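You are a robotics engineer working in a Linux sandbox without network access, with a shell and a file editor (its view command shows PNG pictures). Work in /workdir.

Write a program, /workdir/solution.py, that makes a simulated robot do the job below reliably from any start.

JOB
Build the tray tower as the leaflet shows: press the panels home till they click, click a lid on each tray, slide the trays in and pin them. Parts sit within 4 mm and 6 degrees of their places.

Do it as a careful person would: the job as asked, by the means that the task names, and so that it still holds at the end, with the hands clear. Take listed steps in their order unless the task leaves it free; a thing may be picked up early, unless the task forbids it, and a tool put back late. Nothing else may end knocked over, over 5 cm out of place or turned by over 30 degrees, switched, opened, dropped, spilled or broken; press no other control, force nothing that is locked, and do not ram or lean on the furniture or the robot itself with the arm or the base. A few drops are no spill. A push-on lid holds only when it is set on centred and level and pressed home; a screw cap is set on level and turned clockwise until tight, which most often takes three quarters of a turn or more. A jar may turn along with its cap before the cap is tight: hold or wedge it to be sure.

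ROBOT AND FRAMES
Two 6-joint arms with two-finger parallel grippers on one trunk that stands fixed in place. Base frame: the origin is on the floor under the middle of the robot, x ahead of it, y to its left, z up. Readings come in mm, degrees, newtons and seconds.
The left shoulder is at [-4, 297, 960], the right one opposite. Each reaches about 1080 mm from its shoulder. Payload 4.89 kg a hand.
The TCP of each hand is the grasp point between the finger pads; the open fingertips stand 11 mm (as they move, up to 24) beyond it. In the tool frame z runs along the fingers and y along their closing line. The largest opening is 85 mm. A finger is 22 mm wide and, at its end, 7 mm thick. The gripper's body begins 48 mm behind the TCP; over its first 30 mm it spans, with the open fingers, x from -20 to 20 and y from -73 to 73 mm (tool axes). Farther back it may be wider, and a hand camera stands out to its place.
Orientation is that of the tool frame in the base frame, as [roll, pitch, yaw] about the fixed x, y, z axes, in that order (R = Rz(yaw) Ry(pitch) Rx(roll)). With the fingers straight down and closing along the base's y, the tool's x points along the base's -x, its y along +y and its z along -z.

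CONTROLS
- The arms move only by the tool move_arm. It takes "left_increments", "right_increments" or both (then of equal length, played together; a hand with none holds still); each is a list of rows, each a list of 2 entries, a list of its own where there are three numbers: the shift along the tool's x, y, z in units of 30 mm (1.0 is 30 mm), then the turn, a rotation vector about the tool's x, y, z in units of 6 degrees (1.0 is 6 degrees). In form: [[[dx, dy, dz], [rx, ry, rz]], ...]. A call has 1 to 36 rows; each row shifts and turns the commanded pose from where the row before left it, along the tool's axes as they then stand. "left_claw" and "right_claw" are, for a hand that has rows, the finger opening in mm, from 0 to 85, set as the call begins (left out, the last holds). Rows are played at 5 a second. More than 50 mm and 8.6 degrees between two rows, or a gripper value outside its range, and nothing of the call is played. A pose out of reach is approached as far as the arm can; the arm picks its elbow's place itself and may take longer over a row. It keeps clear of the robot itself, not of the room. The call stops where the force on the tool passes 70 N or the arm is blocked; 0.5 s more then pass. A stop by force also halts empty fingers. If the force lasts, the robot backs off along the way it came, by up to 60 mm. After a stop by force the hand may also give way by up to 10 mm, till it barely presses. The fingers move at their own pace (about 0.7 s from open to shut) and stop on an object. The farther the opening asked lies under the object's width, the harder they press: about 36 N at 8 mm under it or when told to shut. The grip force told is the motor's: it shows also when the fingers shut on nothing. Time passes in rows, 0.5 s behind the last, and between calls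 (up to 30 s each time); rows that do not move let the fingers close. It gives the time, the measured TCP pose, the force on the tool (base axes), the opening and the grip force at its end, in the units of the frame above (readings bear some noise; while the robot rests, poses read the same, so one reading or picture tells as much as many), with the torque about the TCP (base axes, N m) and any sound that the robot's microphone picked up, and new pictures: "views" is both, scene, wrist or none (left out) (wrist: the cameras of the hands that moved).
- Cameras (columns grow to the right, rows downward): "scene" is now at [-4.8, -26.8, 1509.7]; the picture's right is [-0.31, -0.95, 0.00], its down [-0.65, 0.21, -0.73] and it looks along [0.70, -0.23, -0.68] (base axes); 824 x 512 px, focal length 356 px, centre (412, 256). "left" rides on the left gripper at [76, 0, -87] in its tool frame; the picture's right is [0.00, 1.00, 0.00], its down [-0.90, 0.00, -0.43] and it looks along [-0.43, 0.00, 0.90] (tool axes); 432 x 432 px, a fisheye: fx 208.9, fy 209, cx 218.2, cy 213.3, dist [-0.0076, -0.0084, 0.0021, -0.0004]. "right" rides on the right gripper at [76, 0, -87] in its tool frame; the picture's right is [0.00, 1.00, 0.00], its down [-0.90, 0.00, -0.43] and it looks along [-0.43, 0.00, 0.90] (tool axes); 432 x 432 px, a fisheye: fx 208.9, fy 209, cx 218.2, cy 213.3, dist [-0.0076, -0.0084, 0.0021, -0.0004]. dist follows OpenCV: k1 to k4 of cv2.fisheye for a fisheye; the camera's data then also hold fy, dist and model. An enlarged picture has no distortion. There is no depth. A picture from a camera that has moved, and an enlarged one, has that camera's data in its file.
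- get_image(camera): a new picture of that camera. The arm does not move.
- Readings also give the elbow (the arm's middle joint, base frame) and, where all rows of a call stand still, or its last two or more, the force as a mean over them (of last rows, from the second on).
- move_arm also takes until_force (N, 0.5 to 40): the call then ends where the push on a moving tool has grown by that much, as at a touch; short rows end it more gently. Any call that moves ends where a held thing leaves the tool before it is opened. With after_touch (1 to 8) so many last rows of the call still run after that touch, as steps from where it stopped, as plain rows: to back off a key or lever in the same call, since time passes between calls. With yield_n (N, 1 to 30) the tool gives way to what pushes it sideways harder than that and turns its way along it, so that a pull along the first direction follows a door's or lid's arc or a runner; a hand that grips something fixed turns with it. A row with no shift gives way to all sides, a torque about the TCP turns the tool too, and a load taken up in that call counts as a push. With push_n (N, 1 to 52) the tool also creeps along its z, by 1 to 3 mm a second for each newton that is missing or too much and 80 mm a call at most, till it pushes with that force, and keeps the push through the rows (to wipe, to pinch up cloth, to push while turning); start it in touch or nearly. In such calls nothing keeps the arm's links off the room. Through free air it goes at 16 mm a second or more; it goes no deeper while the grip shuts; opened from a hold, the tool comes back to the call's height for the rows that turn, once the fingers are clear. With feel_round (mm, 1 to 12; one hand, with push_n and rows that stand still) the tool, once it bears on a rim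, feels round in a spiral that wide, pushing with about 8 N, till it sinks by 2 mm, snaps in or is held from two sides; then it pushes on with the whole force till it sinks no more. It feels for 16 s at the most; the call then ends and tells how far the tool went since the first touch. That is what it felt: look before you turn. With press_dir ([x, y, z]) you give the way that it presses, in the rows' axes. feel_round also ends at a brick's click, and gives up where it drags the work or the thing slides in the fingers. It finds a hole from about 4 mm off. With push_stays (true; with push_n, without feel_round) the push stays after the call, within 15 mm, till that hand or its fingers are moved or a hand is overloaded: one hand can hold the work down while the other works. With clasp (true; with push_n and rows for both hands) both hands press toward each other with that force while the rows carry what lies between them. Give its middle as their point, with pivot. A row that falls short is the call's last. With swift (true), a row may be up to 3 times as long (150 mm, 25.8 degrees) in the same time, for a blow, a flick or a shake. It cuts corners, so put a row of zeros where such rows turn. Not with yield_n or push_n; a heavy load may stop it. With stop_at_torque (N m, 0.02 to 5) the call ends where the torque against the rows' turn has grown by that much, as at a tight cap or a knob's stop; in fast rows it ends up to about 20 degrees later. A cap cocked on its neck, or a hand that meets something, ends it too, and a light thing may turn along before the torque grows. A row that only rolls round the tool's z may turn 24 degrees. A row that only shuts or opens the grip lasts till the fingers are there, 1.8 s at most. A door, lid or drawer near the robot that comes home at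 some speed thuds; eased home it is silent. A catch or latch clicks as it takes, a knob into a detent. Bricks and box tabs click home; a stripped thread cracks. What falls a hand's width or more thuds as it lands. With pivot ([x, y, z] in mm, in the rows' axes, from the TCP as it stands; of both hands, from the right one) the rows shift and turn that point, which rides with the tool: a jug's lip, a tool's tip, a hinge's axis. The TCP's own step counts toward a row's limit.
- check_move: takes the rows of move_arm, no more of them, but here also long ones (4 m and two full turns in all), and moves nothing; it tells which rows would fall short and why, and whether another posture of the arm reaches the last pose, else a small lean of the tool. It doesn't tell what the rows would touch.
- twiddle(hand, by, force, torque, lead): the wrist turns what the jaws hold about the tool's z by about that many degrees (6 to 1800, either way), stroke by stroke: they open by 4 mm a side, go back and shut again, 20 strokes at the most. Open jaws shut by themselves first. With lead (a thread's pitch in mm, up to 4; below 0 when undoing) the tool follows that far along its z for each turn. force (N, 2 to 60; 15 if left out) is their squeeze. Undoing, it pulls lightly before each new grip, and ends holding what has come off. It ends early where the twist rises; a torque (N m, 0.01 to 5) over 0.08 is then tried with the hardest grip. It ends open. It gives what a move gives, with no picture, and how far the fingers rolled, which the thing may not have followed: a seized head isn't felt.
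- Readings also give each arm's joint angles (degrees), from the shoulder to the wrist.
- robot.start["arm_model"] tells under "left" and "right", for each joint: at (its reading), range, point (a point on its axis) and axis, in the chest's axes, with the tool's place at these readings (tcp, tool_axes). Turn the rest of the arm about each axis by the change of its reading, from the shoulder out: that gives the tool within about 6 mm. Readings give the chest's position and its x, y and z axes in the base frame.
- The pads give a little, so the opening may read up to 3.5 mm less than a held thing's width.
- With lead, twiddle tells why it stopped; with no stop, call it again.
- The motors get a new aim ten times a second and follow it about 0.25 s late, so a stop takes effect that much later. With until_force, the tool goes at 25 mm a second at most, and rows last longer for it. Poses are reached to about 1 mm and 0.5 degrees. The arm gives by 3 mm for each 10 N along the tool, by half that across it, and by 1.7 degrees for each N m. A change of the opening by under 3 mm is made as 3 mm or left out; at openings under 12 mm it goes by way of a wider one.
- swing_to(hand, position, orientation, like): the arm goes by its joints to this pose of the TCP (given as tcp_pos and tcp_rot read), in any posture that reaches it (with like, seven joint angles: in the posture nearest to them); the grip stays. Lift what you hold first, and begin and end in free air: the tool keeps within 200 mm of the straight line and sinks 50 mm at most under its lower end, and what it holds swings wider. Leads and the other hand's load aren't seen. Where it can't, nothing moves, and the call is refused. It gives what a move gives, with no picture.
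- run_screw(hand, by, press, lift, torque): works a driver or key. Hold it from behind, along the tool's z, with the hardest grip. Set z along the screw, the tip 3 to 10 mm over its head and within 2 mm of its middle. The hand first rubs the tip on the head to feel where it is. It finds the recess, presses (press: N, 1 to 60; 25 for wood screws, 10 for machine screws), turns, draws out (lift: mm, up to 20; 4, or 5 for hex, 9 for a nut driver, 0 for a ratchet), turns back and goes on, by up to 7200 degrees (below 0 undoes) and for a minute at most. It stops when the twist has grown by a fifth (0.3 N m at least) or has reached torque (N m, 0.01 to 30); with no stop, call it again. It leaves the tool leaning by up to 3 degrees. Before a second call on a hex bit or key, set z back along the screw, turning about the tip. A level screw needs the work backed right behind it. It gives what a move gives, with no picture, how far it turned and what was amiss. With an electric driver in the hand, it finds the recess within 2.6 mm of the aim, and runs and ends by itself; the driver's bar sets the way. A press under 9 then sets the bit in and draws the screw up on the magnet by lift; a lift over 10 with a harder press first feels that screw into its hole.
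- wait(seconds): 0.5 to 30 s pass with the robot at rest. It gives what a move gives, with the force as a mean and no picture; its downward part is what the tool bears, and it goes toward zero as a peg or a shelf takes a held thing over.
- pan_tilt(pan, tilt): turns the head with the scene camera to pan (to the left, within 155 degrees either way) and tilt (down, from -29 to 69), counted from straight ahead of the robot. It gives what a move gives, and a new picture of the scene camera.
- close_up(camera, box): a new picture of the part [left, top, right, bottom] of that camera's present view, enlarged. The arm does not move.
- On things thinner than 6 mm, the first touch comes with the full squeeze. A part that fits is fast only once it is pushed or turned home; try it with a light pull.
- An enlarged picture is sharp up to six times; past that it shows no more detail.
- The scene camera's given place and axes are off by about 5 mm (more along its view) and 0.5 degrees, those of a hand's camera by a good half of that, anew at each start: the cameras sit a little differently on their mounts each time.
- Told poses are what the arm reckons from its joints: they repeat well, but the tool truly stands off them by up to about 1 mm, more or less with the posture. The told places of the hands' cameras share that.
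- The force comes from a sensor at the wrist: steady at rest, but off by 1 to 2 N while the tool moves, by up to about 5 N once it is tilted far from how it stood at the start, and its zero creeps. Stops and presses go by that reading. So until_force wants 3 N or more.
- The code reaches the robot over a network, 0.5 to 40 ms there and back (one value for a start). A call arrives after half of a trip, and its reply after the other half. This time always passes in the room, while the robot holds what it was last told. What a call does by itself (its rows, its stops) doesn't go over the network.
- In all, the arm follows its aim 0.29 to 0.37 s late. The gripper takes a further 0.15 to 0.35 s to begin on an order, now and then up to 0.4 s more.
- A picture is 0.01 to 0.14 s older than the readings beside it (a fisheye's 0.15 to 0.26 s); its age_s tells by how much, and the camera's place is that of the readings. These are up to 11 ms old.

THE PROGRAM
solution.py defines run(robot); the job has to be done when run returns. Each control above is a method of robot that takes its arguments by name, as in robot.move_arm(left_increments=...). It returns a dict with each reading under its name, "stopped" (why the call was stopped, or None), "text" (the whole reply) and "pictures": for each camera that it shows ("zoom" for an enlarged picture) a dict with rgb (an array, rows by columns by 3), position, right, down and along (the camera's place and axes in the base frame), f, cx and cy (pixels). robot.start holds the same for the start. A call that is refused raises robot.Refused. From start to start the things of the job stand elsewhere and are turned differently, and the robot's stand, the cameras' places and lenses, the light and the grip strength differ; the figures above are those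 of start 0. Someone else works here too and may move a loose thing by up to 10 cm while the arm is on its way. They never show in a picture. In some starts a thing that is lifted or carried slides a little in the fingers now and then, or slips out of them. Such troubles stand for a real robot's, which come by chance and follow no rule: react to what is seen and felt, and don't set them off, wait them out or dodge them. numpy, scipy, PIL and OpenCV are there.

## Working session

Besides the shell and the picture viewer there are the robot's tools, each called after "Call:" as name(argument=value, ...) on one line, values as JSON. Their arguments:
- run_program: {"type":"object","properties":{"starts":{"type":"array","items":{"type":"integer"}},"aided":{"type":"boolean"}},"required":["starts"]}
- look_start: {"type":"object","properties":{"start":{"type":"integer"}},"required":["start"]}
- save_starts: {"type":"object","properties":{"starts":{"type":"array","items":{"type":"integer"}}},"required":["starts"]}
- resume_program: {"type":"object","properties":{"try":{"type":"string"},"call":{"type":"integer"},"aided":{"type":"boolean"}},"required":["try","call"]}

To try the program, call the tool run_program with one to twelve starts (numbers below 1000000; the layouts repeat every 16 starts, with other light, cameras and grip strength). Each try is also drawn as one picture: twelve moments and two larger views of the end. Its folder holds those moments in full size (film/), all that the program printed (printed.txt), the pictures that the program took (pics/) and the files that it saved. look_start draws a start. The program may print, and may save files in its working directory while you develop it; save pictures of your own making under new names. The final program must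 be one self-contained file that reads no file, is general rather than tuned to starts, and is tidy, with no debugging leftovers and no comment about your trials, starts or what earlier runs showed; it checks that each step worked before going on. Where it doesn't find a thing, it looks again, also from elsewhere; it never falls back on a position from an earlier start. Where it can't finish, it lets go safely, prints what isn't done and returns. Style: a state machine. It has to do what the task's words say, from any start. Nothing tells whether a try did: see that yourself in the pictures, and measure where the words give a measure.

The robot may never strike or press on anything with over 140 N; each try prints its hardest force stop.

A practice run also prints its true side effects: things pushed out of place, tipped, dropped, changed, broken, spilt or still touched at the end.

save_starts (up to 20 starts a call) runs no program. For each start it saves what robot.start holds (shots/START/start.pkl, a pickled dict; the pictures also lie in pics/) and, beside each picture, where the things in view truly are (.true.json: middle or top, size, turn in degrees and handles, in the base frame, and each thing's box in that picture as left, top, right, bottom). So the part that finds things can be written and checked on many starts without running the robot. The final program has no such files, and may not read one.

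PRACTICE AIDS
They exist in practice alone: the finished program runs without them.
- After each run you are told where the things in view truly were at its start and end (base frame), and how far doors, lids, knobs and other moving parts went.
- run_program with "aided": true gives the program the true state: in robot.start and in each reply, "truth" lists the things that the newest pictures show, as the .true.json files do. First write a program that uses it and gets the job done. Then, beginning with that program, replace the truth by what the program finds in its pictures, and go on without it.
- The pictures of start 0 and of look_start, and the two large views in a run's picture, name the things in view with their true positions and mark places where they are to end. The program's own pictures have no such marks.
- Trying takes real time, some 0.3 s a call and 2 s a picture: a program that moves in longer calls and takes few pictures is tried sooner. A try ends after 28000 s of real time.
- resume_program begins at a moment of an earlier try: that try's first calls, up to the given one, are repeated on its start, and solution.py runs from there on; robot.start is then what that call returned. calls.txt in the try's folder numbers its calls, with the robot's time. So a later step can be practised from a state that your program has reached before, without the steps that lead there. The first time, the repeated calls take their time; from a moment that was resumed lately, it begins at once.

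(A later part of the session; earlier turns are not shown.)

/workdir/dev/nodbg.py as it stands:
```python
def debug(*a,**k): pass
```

```bash
cd /workdir; f(){ echo == $1; grep -v "^   \(down\|cal \|find\|holder\|anyhow\|locate \(lid\|green\|yellow\|red\|blue\|leaf\|table\|top\|block\|rack\|base\)\)" runs/020_start$1/log.txt | sed 's/np.float64//g; s/\([0-9]\.[0-9][0-9]\)[0-9]*/\1/g' | cut -c1-190 | sed -n "$2"; }; f 20 8,190p
```

```text
== 20
   move back base right (10, 6, 24, 1.0, False, (0, 0, 10)) 24.34 30.00 
   -- PICK 60.30 
   grip 6.00 [-0.5  0.   0.1] 
   lift 6.00 [-0.6 -0.2 -1.3] 
   -- CARRY 81.10 
   DROP back 77.56 [ 787.1   -1.7 1036.2]
carry: the right hand was stopped on its way: the held thing left the tool (induced)
   -- RECOVER 84.30 
   -- SEARCH 85.50 
   hunt back ((0.73), 369, array([813.53,  15.02, 831.02]), (179.59)) #10.3
   examine back ((0.68), 510, array([813.62,  15.42, 830.58]), (0.10)) TRUE-prior [0.5 0.5 2.4] -fit [0.5 0.5 2.4] tilt 0 0.10 #13.0
   locate back [0.98 0.88 0.18 0.15] 0.65 0.65 150 [0.54 0.76 0.55] #14.11
   -- PLAN 130.90 
   move back base right (0, 6, 24, 0.0, False, (0, 0, 10)) 13.41 30.00 
   -- PICK 130.90 
   locate back [-0.41  0.5   0.26  0.1 ] 0.82 0.82 176 [0.13 0.19 0.21] #15.0
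   grip 6.00 [-0.4 -0.7  0.2] 
   lift 6.00 [ 0.   0.2 -0.7] 
   -- CARRY 146.30 
   load back slid [ 0.4   0.13  9.62  0.07 -1.08  0.01] 0.48 0.92 0.81 145 TRUE-prior [ 0.4 -0.7 -2.6] -fit [  1.3  -0.7 -12.2] tilt 0 1.00 #16.0
   load back firm [-0.42  0.31  0.27 -0.08  0.03  0.09] 0.72 0.72 0.82 144 TRUE-prior [  1.8  -0.2 -12.3] -fit [  2.2  -0.7 -12.6] tilt 1 0.20 #17.0
   load back firm [-0.08  0.19  0.22  0.03 -0.01  0.06] 0.67 0.67 0.87 143 TRUE-prior [  1.2  -0.4 -12.3] -fit [  1.3  -0.5 -12.5] tilt 1 0.20 #18.0
   -- PRESS 154.90 
   press [-0.02  0.16  5.86] [-0.2  0.5  0.2] 6.00 
   press [-0.02  0.16  2.06] [0.3 0.2 0.1] 6.00 
   press [ 0.23 -0.09 -1.14] [0.3 0.3 0. ] 6.00 
   press [ 0.28 -0.07 -1.24] [-0.6  0.7  5.9] 6.00 
   press [ 0.24  0.23 -1.24] [-0.5  1.  11.2] 6.00 
   press [ 0.18  0.45 -1.24] [-1.5  2.1 17.2] 6.00 
   press [ 0.27  0.68 -1.34] [-1.8  2.4 22.4] 6.00 
   press [ 0.32  1.21 -1.44] [-2.9  2.  28.4] 6.00 
   press [-0.5   1.4  -1.64] [-3.6  3.6 33.4] 6.00 
   press [-1.36  1.38 -1.84] [-3.9  5.1 36.6] 6.00 
   press [-3.3   1.21 -3.44] [-5.1  6.6 39.5] 6.00 
   press [-3.91  1.31 -6.64] [-5.5  7.3 38.6] 6.00 
press: the back slides in the fingers as it is pressed
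   -- RECOVER 174.40 
   -- PLAN 177.20 
   -- CARRY 177.20 
   load back slid [-1.52 -0.18 -2.67  0.04  2.47 -0.06] 0.58 0.89 0.96 142 TRUE-prior [  3.8  -0.6 -13.2] -fit [  2.1  -0.3 -10.5] tilt 3 2.30 #19.0
   load back firm [ 0.28 -0.52 -1.01  0.05 -0.02  0.02] 0.51 0.51 0.86 143 TRUE-prior [  1.6   0.1 -10.3] -fit [ 1.3  0.7 -9.3] tilt 1 0.30 #20.0
   load back slid [ 3.05 -0.01 -8.8  -0.04 -2.93  0.03] 0.53 0.83 0.88 144 TRUE-prior [ 0.5  0.2 -9.6] -fit [ 1.2  0.1 -0.7] tilt 1 3.20 #21.0
   -- PRESS 190.30 
   press [ 0.92  0.08 15.18] [ 0.   0.1 -0.6] 6.00 
   press [0.74 0.21 9.98] [-0.1  0.8 -0.4] 6.00 
   press [ 0.7  -0.15  9.09] [-1.   0.5  6.1] 6.00 
   press [0.7  0.25 9.09] [-1.3 -1.4 15.4] 6.00 
   press [0.63 0.29 9.09] [-2.1 -3.6 24.3] 6.00 
   press [0.39 0.84 9.09] [-3.3 -4.7 34.1] 6.00 
press: the back does not click home
   -- RECOVER 301.70 
   -- PLAN 304.30 
   -- CARRY 304.30 
   load back slid [-3.46 -0.07 -0.54  0.14  4.01 -0.02] 0.78 0.88 0.91 138 TRUE-prior [ 1.8  0.9 -0.8] -fit [ 0.8  1.1 -0.1] tilt 1 1.10 #22.0
   load back firm [ 0.84 -0.13  0.37 -0.07 -0.21 -0.03] 0.95 0.95 0.88 145 TRUE-prior [ 0.4  0.2 -0.1] -fit [-0.2  0.2 -0.5] tilt 0 0.40 #23.0
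   load back firm [-0.23  0.16 -0.02 -0.03 -0.05  0.08] 0.99 0.99 0.97 140 TRUE-prior [ 0.5  0.6 -0.3] -fit [ 0.8  0.4 -0.3] tilt 0 0.30 #24.0
   -- PRESS 311.20 
   press [ 0.38 -0.53  5.89] [0.5 0.2 0. ] 6.00 
   press [ 0.36 -0.62  2.59] [0.6 0.  0.1] 6.00 
   press [ 0.29 -0.63  0.79] [ 0.2 -0.5  3.3] 6.00 
   press [ 0.45 -0.1   0.59] [-0.1 -0.3  8.3] 6.00 
   press [ 0.31  0.01 -0.41] [ 0.   0.3 12.8] 6.00 
   press [ 0.33  0.33 -0.51] [-0.5 -0.9 18.6] 6.00 
   press [ 0.25  0.32 -0.61] [-1.  -2.2 23.4] 6.00 
   press [ 0.25  0.32 -0.61] [-2.1 -2.8 29.2] 6.00 
   press [ 0.28  0.51 -0.61] [-2.7 -2.6 34.5] 6.00 
   press [ 0.21  0.73 -0.51] [-3.7 -3.3 39.6] 6.00 
   press [ 0.54  0.64 -2.9 ] [-4.  -2.5 41. ] 6.00 
   press [ 0.35  0.55 -5.3 ] [-3.9 -2.5 40.5] 6.00 
press: the back slides in the fingers as it is pressed
   -- RECOVER 333.10 
   -- SEARCH 338.80 
   hunt red ((0.96), 127, array([ 593.43, -570.65,  745.25]), (4.13)) #26.1
   examine red ((0.68), 369, array([ 594.29, -567.73,  748.01]), (2.69)) TRUE-prior [-0.3 -0.7 -1. ] -fit [-0.3 -0.7 -1. ] tilt 0 2.70 #28.0
   -- PLAN 377.70 
   -- CARRY 377.70 
   load back slid [-0.25  0.5   6.85 -0.06 -0.15  0.03] 0.54 0.84 0.92 143 TRUE-prior [ 0.1  0.1 -2. ] -fit [ 0.5 -0.5 -8.8] tilt 3 2.50 #30.0
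   load back firm [-0.83  0.21  0.22 -0.11  0.17  0.02] 0.73 0.73 0.89 140 TRUE-prior [ 0.4  0.  -9. ] -fit [ 1.  -0.3 -9.3] tilt 1 0.30 #31.0
   load back firm [-0.36 -0.16  0.38  0.1   0.14 -0.02] 0.73 0.73 0.88 140 TRUE-prior [ 1.4 -1.  -8.3] -fit [ 1.6 -0.7 -8.7] tilt 1 0.40 #32.0
   -- LAY 387.20 
   -- RELEASE 405.00 
   -- CHECK 409.10 
   -- PLAN 409.10 
   move back base right (10, 6, 24, 1.0, False, (0, 0, 10)) 26.49 30.00 
   -- PICK 409.10 
   grip 6.00 [ 0.3  0.2 -0.1] 
   lift 6.00 [ 0.1 -0.1 -0.9] 
   -- CARRY 423.60 
   load back firm [-0.96  0.87  0.63  0.07  0.41  0.03] 0.70 0.70 0.86 168 TRUE-prior [ 0.5 -0.3 -0.8] -fit [ 0.9 -1.1 -1.4] tilt 0 0.60 #35.0
   load back firm [ 0.03 -0.08  0.16 -0.03  0.01 -0.05] 0.75 0.75 0.86 169 TRUE-prior [ 1.2 -1.2 -1.3] -fit [ 1.2 -1.1 -1.5] tilt 0 0.20 #36.0
   -- PRESS 430.80 
   press [-0.15 -0.22  5.53] [ 0.2  0.3 -0.2] 6.00 
   press [-0.35 -0.19  1.93] [-0.1  0.1 -0.4] 6.00 
   press [-0.19  0.15 -0.08] [-0.4  0.2  2.5] 6.00 
     * move_arm None ['heard: snap']
   home [-0.02  0.43 -1.09] [-1.7  1.6  6.5] 
   -- RELEASE 442.30 
   -- CHECK 446.60 
   -- PLAN 446.60 
   move purple base right (0, 6, 24, 0.0, False, (0, 0, 10)) 30.00 30.00 
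   -- PICK 446.60 
   grip 6.00 [ 0.5 -0.2  0.2] 
   lift 6.00 [ 0.1  0.1 -1.2] 
   -- CARRY 463.70 
   DROP purple 77.71 [ 802.6  -82.1 1034.5]
carry: the right hand was stopped on its way: the held thing left the tool (induced)
   -- RECOVER 466.80 
   -- SEARCH 468.20 
   hunt purple ((0.94), 623, array([855.09, -21.57, 762.3 ]), (90.49)) #40.2
   examine purple ((0.75), 645, array([854.83, -21.19, 763.45]), (90.27)) TRUE-prior [-0.4 -0.   1.2] -fit [-0.4 -0.   1.2] tilt 90 90.30 #43.0
   locate purple [-1.35 -0.34  0.69 -0.01] 0.97 0.97 209 [0.22 0.33 0.25] #44.9
   -- PLAN 515.70 
   move purple None right (75, 60, 74, 4, False, array([-3.77,  0.  , 18.35])) 8.17 25.45 
   -- PICK 515.70 
   locate purple [ 0.4   0.43  0.56 -0.  ] 0.95 0.95 149 [0.09 0.05 0.07] #45.0
   grip 60.00 [ 0.8 -0.2  0. ] 
   lift 60.00 [ 0.6 -0.1 -1.2] 
   -- CARRY 534.30 
   load purple firm [-1.43 -0.    0.05 -0.11  0.01  0.16] 1.00 1.00 1.00 23 TRUE-prior [ 0.1 -0.6 -0.4] -fit [ 1.5 -0.4 -0.5] tilt 90 90.30 #46.0
   load purple firm [ 0.7  -0.   -1.54 -0.17 -0.01  0.24] 1.00 1.00 1.00 23 TRUE-prior [ 1.8 -0.4 -0.9] -fit [ 1.1 -0.1  0.7] tilt 90 89.80 #47.0
   -- LAY 545.30 
   -- RELEASE 559.10 
   -- CHECK 563.40 
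   examine purple ((0.85), 620, array([813.19, -29.16, 762.92]), (89.84)) TRUE-prior [0.1 0.2 0.2] -fit [0.1 0.2 0.2] tilt 90 89.80 #48.0
   -- PLAN 580.80 
   move purple base right (30, 30, 44, 6, False, array([-10.09,   0.  ,  20.64])) 14.11 30.00 
   -- PICK 580.80 
   locate purple [-0.86  0.21  0.27 -0.  ] 0.81 0.81 206 [0.12 0.04 0.05] #49.0
   grip 30.00 [-1.4  0.7 -0.7] 
   lift 30.00 [-0.5  0.9 -2.1] 
   -- CARRY 601.50 
   load purple firm [ 0.9   0.03 -0.06 -0.17 -0.57  0.14] 0.97 0.97 0.96 182 TRUE-prior [1.6 0.2 0.1] -fit [ 1.5 -0.1 -0.1] tilt 90 89.20 #50.0
   load purple firm [0.3  0.66 0.16 0.   0.11 0.03] 0.93 0.93 0.96 182 TRUE-prior [ 1.3 -0.4 -0.5] -fit [ 0.8 -1.1 -0.6] tilt 0 0.20 #51.0
   load purple slid [ 0.58 -0.16  0.04  0.18 -0.23  0.21] 0.87 0.95 0.97 183 TRUE-prior [ 0.5 -0.9 -0.1] -fit [ 0.2 -0.6 -0.3] tilt 0 0.20 #52.0
   -- PRESS 613.20 
   press [ 0.45 -0.11  6.7 ] [-0.2  0.2  0.1] 30.00 
   press [0.56 0.1  1.67] [-0.1  0.   0.4] 30.00 
   press [0.34 0.15 0.83] [-0.4 -0.1  5.1] 30.00 
     * move_arm None ['heard: snap']
   home [ 0.38  0.18 -0.34] [-2.5  0.1  9.9] 
   -- RELEASE 627.00 
   -- CHECK 631.30 
   -- PLAN 631.30 
   move teal base right (10, 6, 24, 1.0, False, (0, 0, 10)) 22.12 30.00 
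   -- PICK 631.30 
   grip 6.00 [-0.4  0.3  1.3] 
   lift 6.00 [-0.3  0.7 -0.9] 
   -- CARRY 645.30 
   DROP teal 142.44 [723.5 -55.8 948.6]
carry: the right hand was stopped on its way: the held thing left the tool (induced)
   -- RECOVER 649.80 
   -- SEARCH 652.50 
   hunt teal ((0.96), 661, array([625.54, -23.19, 762.01]), (91.32)) #56.1
   examine teal ((0.85), 639, array([625.69, -23.16, 762.31]), (91.22)) TRUE-prior [-0.7  0.2 -0.4] -fit [-0.7  0.2 -0.4] tilt 91 91.20 #59.0
   locate teal [ 0.95 -1.17  0.53 -0.  ] 0.91 0.91 235 [0.29 0.33 0.22] #60.9
   -- PLAN 697.20 
   move teal base right (37, 30, 44, 9, False, array([ 9.78,  0.  , 21.48])) 23.86 22.05 
   -- PICK 697.20 
   locate teal [-0.97  0.79 -1.4  -0.09] 0.89 0.89 200 [0.25 0.1  0.06] #61.0
   grip 30.00 [-1.3  0.8  1.3] 
   lift 30.00 [-0.8  0.7 -2.1] 
   -- CARRY 710.70 
   load teal firm [-0.06  0.37  0.5  -0.14 -0.05  0.06] 0.99 0.99 0.99 116 TRUE-prior [ 0.3  0.  -0.3] -fit [ 0.4 -0.5 -0.7] tilt 91 91.10 #62.0
   load teal firm [-0.17 -0.   -0.5   0.08  0.01  0.06] 0.96 0.96 0.96 116 TRUE-prior [ 1.1 -1.3 -1.4] -fit [ 1.3 -1.2 -0.9] tilt 0 0.30 #63.0
   load teal firm [-0.05  0.2   0.    0.04 -0.    0.06] 0.93 0.93 0.91 115 TRUE-prior [ 1.1 -1.  -0.1] -fit [ 1.1 -1.1 -0.1] tilt 0 0.30 #64.0
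   -- PRESS 722.30 
   press [0.22 0.08 6.34] [-0.3  0.5  0. ] 30.00 
   press [-0.22  0.17  2.08] [-0.2  0.   0.1] 30.00 
   press [-0.35  0.32  0.91] [-0.1  0.4  4.2] 30.00 
     * move_arm None ['heard: snap']
   home [ 0.37  0.38 -0.25] [-0.7  0.2  9. ] 
   -- RELEASE 731.30 
   -- CHECK 735.50 
   -- PLAN 735.50 
   move top base right (0, 44, 61, 2.0, False, (0, 0, 10)) 21.77 30.00 
   -- PICK 735.50 
   grip 45.90 [-0.4 -0.1 -0.3] 
   lift 45.90 [-0.2 -0.2 -1.2] 
   -- CARRY 751.50 
   load top slid [ 0.34 -2.05 -0.17  0.14  0.08  0.1 ] 0.89 0.93 0.93 198 TRUE-prior [ 0.5 -2.3 -0.2] -fit [ 0.2 -0.2 -0.1] tilt 0 0.30 #67.0
   load top slid [-0.1  -0.12 -0.22 -0.01 -0.01  0.01] 0.90 0.93 0.93 198 TRUE-prior [-0.3  0.4  0. ] -fit [-0.2  0.5  0.3] tilt 0 0.30 #68.0
   -- PRESS 763.90 
   press [ 0.12 -0.13  1.46] [0.3 0.  0.5] 45.90 
```

```bash
cd /workdir && wc -l src/*.py && cat build.sh && cat src/h_eyes.py
```

```text
   156 src/a_geometry.py
   241 src/b_parts.py
   201 src/c_vision.py
    87 src/d_arm.py
   287 src/e_survey.py
   414 src/f_motion.py
   373 src/g_plan.py
   295 src/h_eyes.py
   438 src/i_builder.py
  2492 total
#!/bin/bash
# build.sh [extra files]: concatenates src/*.py (+ extras) into solution.py
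cd /workdir; cat src/*.py "$@" > solution.py; cat src/*.py dev/nodbg.py > dev/S.py


# ---------------------------------------------------------------- keeping track of things

SURE = 0.6           # the share of a part's edges that has to show where it is expected
EXACT = 1.5          # the doubt that a close look leaves at the most
HAND_DOUBT = 6.0
SCENE_DOUBT = 20.0
OVERVIEWS = [(yaw, pitch, distance) for distance in (340, 420) for pitch in (10, 25, 40, 55)
             for yaw in (0, 35, -35, 80, -80)]
SIDES = ((0, 15), (80, 28), (-80, 28), (0, 42), (40, 20), (-40, 20), (120, 15), (-120, 15))
FLIPS = (EYE, turn("x", 180), turn("y", 180), turn("z", 180))
TRAY_VIEWS = list(itertools.product((0, 40, -40, 90, -90), (0, 12, 25), (195, 250)))
FRONT_VIEWS = list(itertools.product((0, 25, -25, 60, -60), (18, 30, 42), (300, 350, 400)))


class Sight(Enum):
    THERE = auto()
    DOUBTFUL = auto()
    GONE = auto()
    HIDDEN = auto()


def verdict(fit):
    if fit.silhouette < 20:
        return Sight.HIDDEN
    return Sight.THERE if fit.match > SURE else Sight.DOUBTFUL if fit.match > 0.42 else Sight.GONE


class Eyes:
    """Finds the things with the three cameras and keeps their places up to date."""

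    def __init__(self, link, room, parts, hands):
        self.link, self.room, self.parts, self.hands = link, room, parts, hands
        self.base = parts["base"]
        self.scene_lens = Picture(link.robot.start["pictures"]["scene"])
        self.looks = Counter()   # by hand and spot

    def scene_picture(self, data):
        boxes = [box.placed(hand.place, 8) for hand in self.hands for box in gripper_boxes(hand.gap)]
        balls = np.vstack([hand.arm.solve(hand.place)[2] + (0, 0, 0, 8) for hand in self.hands])
        return Picture(data, EYE, boxes, balls)

    def work_area(self):
        """Points that span the part of the table that the arms can reach."""
        return apply(self.room.table.place, list(itertools.product(
            np.linspace(0, 560, 8), np.linspace(0, TABLE_SIZE[1], 10), (0, 130))))

    def find_table(self, data):
        self.scene_lens = picture = self.scene_picture(data)
        ahead = picture.frame[:3, 2]
        place, score = find_table([picture], np.degrees(np.arctan2(ahead[1], ahead[0])) + 15)
        fit = Fit(self.room.table.members(), place, picture, (16, 16, 4, 0.2, 0.2, 2))
        debug("table", score, fit.quality)
        if score < 0.6 or fit.quality < 0.35:
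            raise Setback("the table is not in view")
        self.room.table.put(levelled(fit.place))
        self.room.table.doubt = SCENE_DOUBT

    def scan_scene(self):
        leaflet = apply(self.room.table.place, [(640, 250, 280), (640, 750, 280)])
        data = self.link.picture("scene", self.scene_lens, np.vstack([self.work_area(), leaflet]))
        for thing in self.room.missing():
            self.find(thing, self.scene_picture(data), SCENE_DOUBT)

    def find(self, thing, picture, doubt):
        """Looks all over the table for a thing that should stand on it."""
        if thing.kind in HOLDERS or (thing.kind in LOOSE and thing.losses > 1):
            return
        finder = Finder(picture, self.room.table.place, self.room.boxes(thing.family(), 2))
        place = finder.find(thing.members(), thing.last, swing=35 if thing.kind == "leaflet" else 180)
        debug("find", thing.name, None if place is None else (place[:2, 3], heading(place)))
        if place is not None:
            thing.put(place)
            thing.doubt, thing.fallen = doubt, False

    def fit(self, thing, place, picture, play):
        """Fits a thing near the place; the bare base and the top also the other way round."""
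        blockers = self.room.boxes(thing.family(), 1)
        fit = Fit(thing.members(), place, picture, play, blockers, shift(*thing.middle) if thing.fallen else None)
        if thing.kind in NEARLY_SYMMETRIC and not thing.children and not thing.fallen:
            turned = Fit(thing.members(), fit.place @ NEARLY_SYMMETRIC[thing.kind], picture, play, blockers)
            if turned.count > 100 and turned.agreement > fit.agreement + 0.08:
                return turned
        return fit

    def locate(self, thing, picture, reach=10.0, refine=True):
        """Measures a thing near where it is thought to stand. Keeps a result that is clearly new or, to refine, exact."""
        reach += thing.doubt
        place = thing.place if thing.fallen else levelled(thing.place)
        fit = self.fit(thing, place, picture, (reach, reach, 1.5, 0.1, 0.1, 2 + reach / 3))
        debug("locate", thing.name, to_twist(inv(thing.place) @ fit.place)[[0, 1, 2, 5]], fit.quality, fit.agreement, fit.silhouette, fit.spread[[0, 1, 5]], fit=fit)
        doubt = 3 * fit.spread[:2].max()
        distance, angle = difference(thing.place, fit.place)
        moved = distance > doubt + thing.doubt + (2.5 if refine else 7) or angle > 90
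        if verdict(fit) is Sight.THERE and (moved or (refine and doubt < max(thing.doubt, EXACT))):
            thing.put(fit.place)
            thing.doubt = doubt if doubt > EXACT else 0.0
        return verdict(fit)

    def check_holder(self, holder, picture, wanted=None):
        """Notes which parts have left the rack or the block; the wanted one has to show clearly."""
        bare = Fit([(holder.shape, EYE)], holder.place, picture, (10, 10, 1.5, 0.1, 0.1, 5), self.room.boxes([holder], 1))
        for part in holder.children[:] if verdict(bare) is Sight.THERE else ():
            fit = Fit(part.members(), bare.place @ part.offset, picture, (2, 2, 1, 1, 1, 1), self.room.boxes([part], 1))
            debug("holder", part.name, fit.match, fit.silhouette, fit=fit)
            if verdict(fit) is Sight.GONE or (verdict(fit) is Sight.DOUBTFUL and part is wanted):
                part.go_missing()

    def see_load(self, hand, picture):
        """Measures how the held thing sits in the fingers. It counts as having slid only where that shows clearly."""
        load, pads = hand.load, hand.place @ shift(*hand.pinch)
        down = -pads[2, :3] * (1, 0, 1)
        blockers = self.room.boxes(load.family(), 1)
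        drops, swing, stiffness = ((0, 5), 48, 0.003) if load.fallen else ((0, 5, 10, -5, -10), 8, 0.02)

        def attempt(drop, tilt, play):
            start = pads @ shift(*(drop * down)) @ turn("y", tilt) @ inv(pads) @ load.place
            return Fit(load.members(), start, picture, play, blockers, hand.place)

        def clearness(fit):
            return 0.6 * fit.telling + 0.4 * fit.agreement

        def mark(fit):
            twist = to_twist(inv(pads) @ fit.place @ inv(load.place) @ pads)
            drop = twist[:3] @ down
            way = max(drop, -1.5 * drop) + 2.5 * np.linalg.norm(twist[:3] - drop * down)
            return clearness(fit) - 0.012 * way - stiffness * abs(twist[4]) - 0.02 * (fit is not firm)

        fit = firm = attempt(0, 0, (1.5, 0.7, 1.5, 0.4, 1, 0.4))
        if clearness(firm) < 0.92:
            fit = max([firm] + [attempt(drop, tilt, (2, 0.7, 3, 0.4, 2.5, 0.4))
                                for drop in drops for tilt in range(-swing, swing + 1, 4)], key=mark)
        debug("load", load.name, "firm" if fit is firm else "slid", to_twist(inv(hand.place) @ fit.place @ inv(load.offset)), clearness(firm), clearness(fit), fit.agreement, fit.count, fit=fit, held=(hand.place, load.offset))
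        if fit.count < 20:
            return Sight.HIDDEN
        if fit.agreement < 0.45:
            return Sight.DOUBTFUL
        load.put(inv(hand.place) @ fit.place, hand)
        return Sight.THERE

    def see_tray(self, tray, picture):
        """Measures how far a tray has gone into the tower."""
        fit = Fit(tray.members(), tray.place, picture, (1, 14, 0.5, 0.1, 0.3, 1), self.room.boxes(tray.family(), 0.5))
        debug("tray", tray.name, to_twist(inv(tray.place) @ fit.place), fit.quality, fit.agreement, fit.count, fit.spread[:3], fit=fit)
        if fit.count > 20 and fit.agreement > 0.5:
            tray.put(tray.offset @ shift(y=to_twist(inv(tray.place) @ fit.place)[1]), tray.parent)

    def tower_picture(self, hand):
        """A picture of the tower from above its front, where nothing in the hand hides it."""
        if not hand.face(apply(self.base.place, (0, -50, 30)), FRONT_VIEWS, heading(self.base.place) + 90):
            raise Setback(f"the {hand.name} camera gets no view of the tower's front")
        return hand.picture(apply(self.base.place, self.base.wire()))

    def tray_picture(self, hand, tray, bearing):
        """A picture of a tray from where the lid in the hand does not hide it, or None."""
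        if hand.face(tray.middle, TRAY_VIEWS, bearing, CAMERA_TILT):
            return hand.picture(apply(tray.place, tray.wire()))
        return None

    def tower_gives_way(self, hand):
        """Whether the tower shows farther back than it stood, as when a tray pushes it along."""
        base = self.base
        picture, blockers = hand.picture(apply(base.place, base.wire())), self.room.boxes(base.family(), 1)
        stays, gone = (Fit(base.members(), base.place @ shift(y=back), picture, (1.5, play, 0.5, 0.1, 0.1, 1.5), blockers)
                       for back, play in ((0, 2.5), (25, 4)))
        debug("midway", "base", to_twist(inv(base.place) @ stays.place), stays.match, stays.count, to_twist(inv(base.place) @ gone.place)[1], gone.match, gone.count, fit=stays)
        return gone.match > stays.match + 0.12 and gone.count > 50

    def look_over(self, hand, point):
        """Checks all that the hand's camera shows round a point, from a new side each time, and finds what is missing."""
        spot = hand.name, round(point[0] / 120), round(point[1] / 120)
        first = 3 * self.looks[spot] % len(OVERVIEWS)
        self.looks[spot] += 1
        if not hand.face(np.r_[point[:2], TABLE_HEIGHT], OVERVIEWS[first:] + OVERVIEWS[:first]):
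            return
        picture = hand.picture()
        if hand.calibrated:
            self.check_holders(picture)
            strays = any(thing.kind in HOLDERS for thing in self.room.missing())   # they may lie on anything
            for thing in self.room.standing() + [self.room.table]:
                if thing.kind in ("leaflet", "table"):
                    if thing.doubt:
                        self.locate(thing, picture, 0)
                elif picture.scale(thing.place[:3, 3]) > 0.38 and self.locate(thing, picture) is Sight.GONE and not strays:
                    thing.go_missing()
        for thing in self.room.missing():
            self.find(thing, picture, HAND_DOUBT)

    def check_holders(self, picture):
        for holder in (self.parts["rack"], self.parts["block"]):
            if holder.known and holder.children and picture.scale(holder.place[:3, 3]) > 0.38:
                self.check_holder(holder, picture)

    def circle(self, hand, point, distances):
        """Takes the hand's camera round a point, and yields at each view that it gets to."""
        for yaw, pitch in SIDES:
            if hand.face(point, [(yaw, pitch + more, distance) for distance in distances for more in (0, 12, -12)]):
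                yield

    def fit_anyhow(self, thing, places, pictures, play):
        """The best fit of a fallen thing near the places, any way round but if in doubt as it was; or None."""
        blockers, body = self.room.boxes(thing.family()), thing.shape.boxes[0].frame
        fits = [Fit(thing.members(), place @ body @ flip @ inv(body), pictures[0], [play] * 6, blockers, place @ body,
                    pictures[1:]) for place in places for flip in FLIPS]
        gaps = Boxes(blockers).clearance(np.array([apply(fit.place, [thing.shape.middle]) for fit in fits]))
        debug("anyhow", thing.name, sorted([(round(fit.agreement, 2), fit.count, i) for i, fit in enumerate(fits)], key=lambda t: -t[1] * (t[0] - .5))[:5])
        return max((fit for fit, gap in zip(fits, gaps) if gap > 0 and fit.count > 60), default=None,
                   key=lambda fit: fit.count * (fit.agreement - 0.5 - 0.0003 * difference(thing.last, fit.place)[1]))

    def likely_places(self, thing, pictures):
        """Where a fallen thing may be: where its colours show, under where it was, in its holder or in the tower."""
        leaflet = self.parts["leaflet"]
        swarm = (PinSwarm if thing.kind == "pin" else Swarm)(
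            thing.members(), pictures, self.room.table.place, self.room.boxes([leaflet], 3),
            leaflet.boxes(10) if leaflet.known else [])
        places = swarm.poses(4) + [shift(z=-drop) @ thing.last for drop in np.arange(0, thing.last[2, 3] - TABLE_HEIGHT + 12, 14)]
        for host, seats in ((self.parts.get(HOLDERS.get(thing.kind)), IN_HOLDER), (self.base, IN_TOWER)):
            if thing.kind in seats and host.known:
                places.append(host.place @ seats[thing.kind])
        return places

    def hunt(self, hand, point):
        """Looks round a point for parts that have gone missing and may lie anyhow, even on each other."""
        pictures = [hand.picture() for _ in itertools.islice(self.circle(hand, np.r_[point[:2], TABLE_HEIGHT], (330, 400)), 3)]
        for picture in pictures:
            self.check_holders(picture)
        strays = [thing for thing in self.room.missing() if thing.kind in LOOSE and thing.last is not None]
        for thing in strays + strays[:-1] if len(pictures) > 1 else ():
            if not thing.known:
                thing.fallen = True
                fit = self.fit_anyhow(thing, self.likely_places(thing, pictures), pictures, 7)
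                debug("hunt", thing.name, fit and (fit.agreement, fit.count, apply(fit.place, thing.shape.middle), slant(fit.place)), fit=fit)
                if fit and fit.agreement > 0.55:
                    thing.put(fit.place)
                    self.examine(hand, thing)

    def examine(self, hand, thing):
        """Measures a fallen thing in close views from several sides; it is missing again if they do not bear it out."""
        thing.doubt = HAND_DOUBT
        pictures = [hand.picture(apply(thing.place, thing.wire()))
                    for _ in itertools.islice(self.circle(hand, thing.middle, (230, 300, 380)), 3)]
        fit = self.fit_anyhow(thing, [thing.place], pictures, 5) if len(pictures) > 1 else None
        debug("examine", thing.name, fit and (fit.agreement, fit.count, apply(fit.place, thing.shape.middle), slant(fit.place)), fit=fit, held=fit and (fit.place, EYE))
        if fit is None or fit.agreement < 0.65:
            thing.put(None)
            return
        place, thing.doubt = fit.place, 0.0
        if thing.kind == "pin":   # it is round: its x is taken to point up
            place = place @ turn("z", np.degrees(np.arctan2(place[2, 1], place[2, 0])))
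        thing.put(place)
        if thing.kind not in HOLDERS and abs(place[2, 3] - TABLE_HEIGHT) < 2.5 and slant(place) < 4:
            thing.put(levelled(place))
            thing.fallen = False
        elif thing.kind in TRAYS + ("pin",) and self.base.known and slant(place) < 6:
            x, y, z = apply(inv(self.base.place @ IN_TOWER[thing.kind]), place[:3, 3])
            if max(abs(x), abs(z), y) < 5 and y > (-5 if thing.kind == "pin" else TRAY_ENTRY + 30):
                thing.put(IN_TOWER[thing.kind] @ shift(y=y), self.base)
                thing.fallen, thing.fitted = False, thing.kind == "pin"

    def calibrate(self, hand):
        """Works out how the hand's camera sits on its mount, from views of the base from all sides."""
        base, sights = self.base, []
        middle = apply(base.place, (0, 0, BASE_HEIGHT))
        for _ in self.circle(hand, middle, (250, 320)):
            picture = hand.picture(apply(base.place, base.wire()))
            sight, play = unit(middle - picture.eye), (base.doubt + 8, base.doubt + 8, 5, 1, 1, 5)
            fit = max((self.fit(base, shift(*(depth * sight)) @ base.place, picture, play) for depth in (0, 7, -7)),
                      key=lambda fit: fit.match)
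            debug("cal", fit.quality, fit.agreement, fit.count, fit=fit)
            if verdict(fit) is Sight.THERE and fit.match > 0.8:
                if difference(base.place, fit.place)[1] > 90:
                    sights = []
                sights.append((picture.told, inv(picture.told) @ fit.place @ shift(z=BASE_HEIGHT)))
                base.put(levelled(fit.place))
                base.doubt = HAND_DOUBT
            if len(sights) == 5:
                break
        if len(sights) < 3:
            base.go_missing()
            raise Setback(f"the {hand.name} camera has too few views of the base")

        def misfit(values):
            seen = base.place @ flat(*values[6:]) @ shift(z=BASE_HEIGHT)
            misses = [to_twist(inv(seen) @ camera @ from_twist(values[:6]) @ sight) / (0.3, 0.3, 0.3, 0.15, 0.15, 0.1)
                      for camera, sight in sights]
            return np.r_[np.ravel(misses), values[:6] / (3, 3, 3, 0.3, 0.3, 0.3), values[8]]

        solution = least_squares(misfit, np.zeros(10))
        debug("calibrated", hand.name, solution.x, np.abs(solution.fun).max())
        if np.abs(solution.fun).max() > 6:
            raise Setback(f"the {hand.name} camera's views of the base do not agree")
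        hand.correction, hand.calibrated = from_twist(solution.x[:6]), True
        base.put(base.place @ flat(*solution.x[6:]))
        base.doubt = 0.0
```

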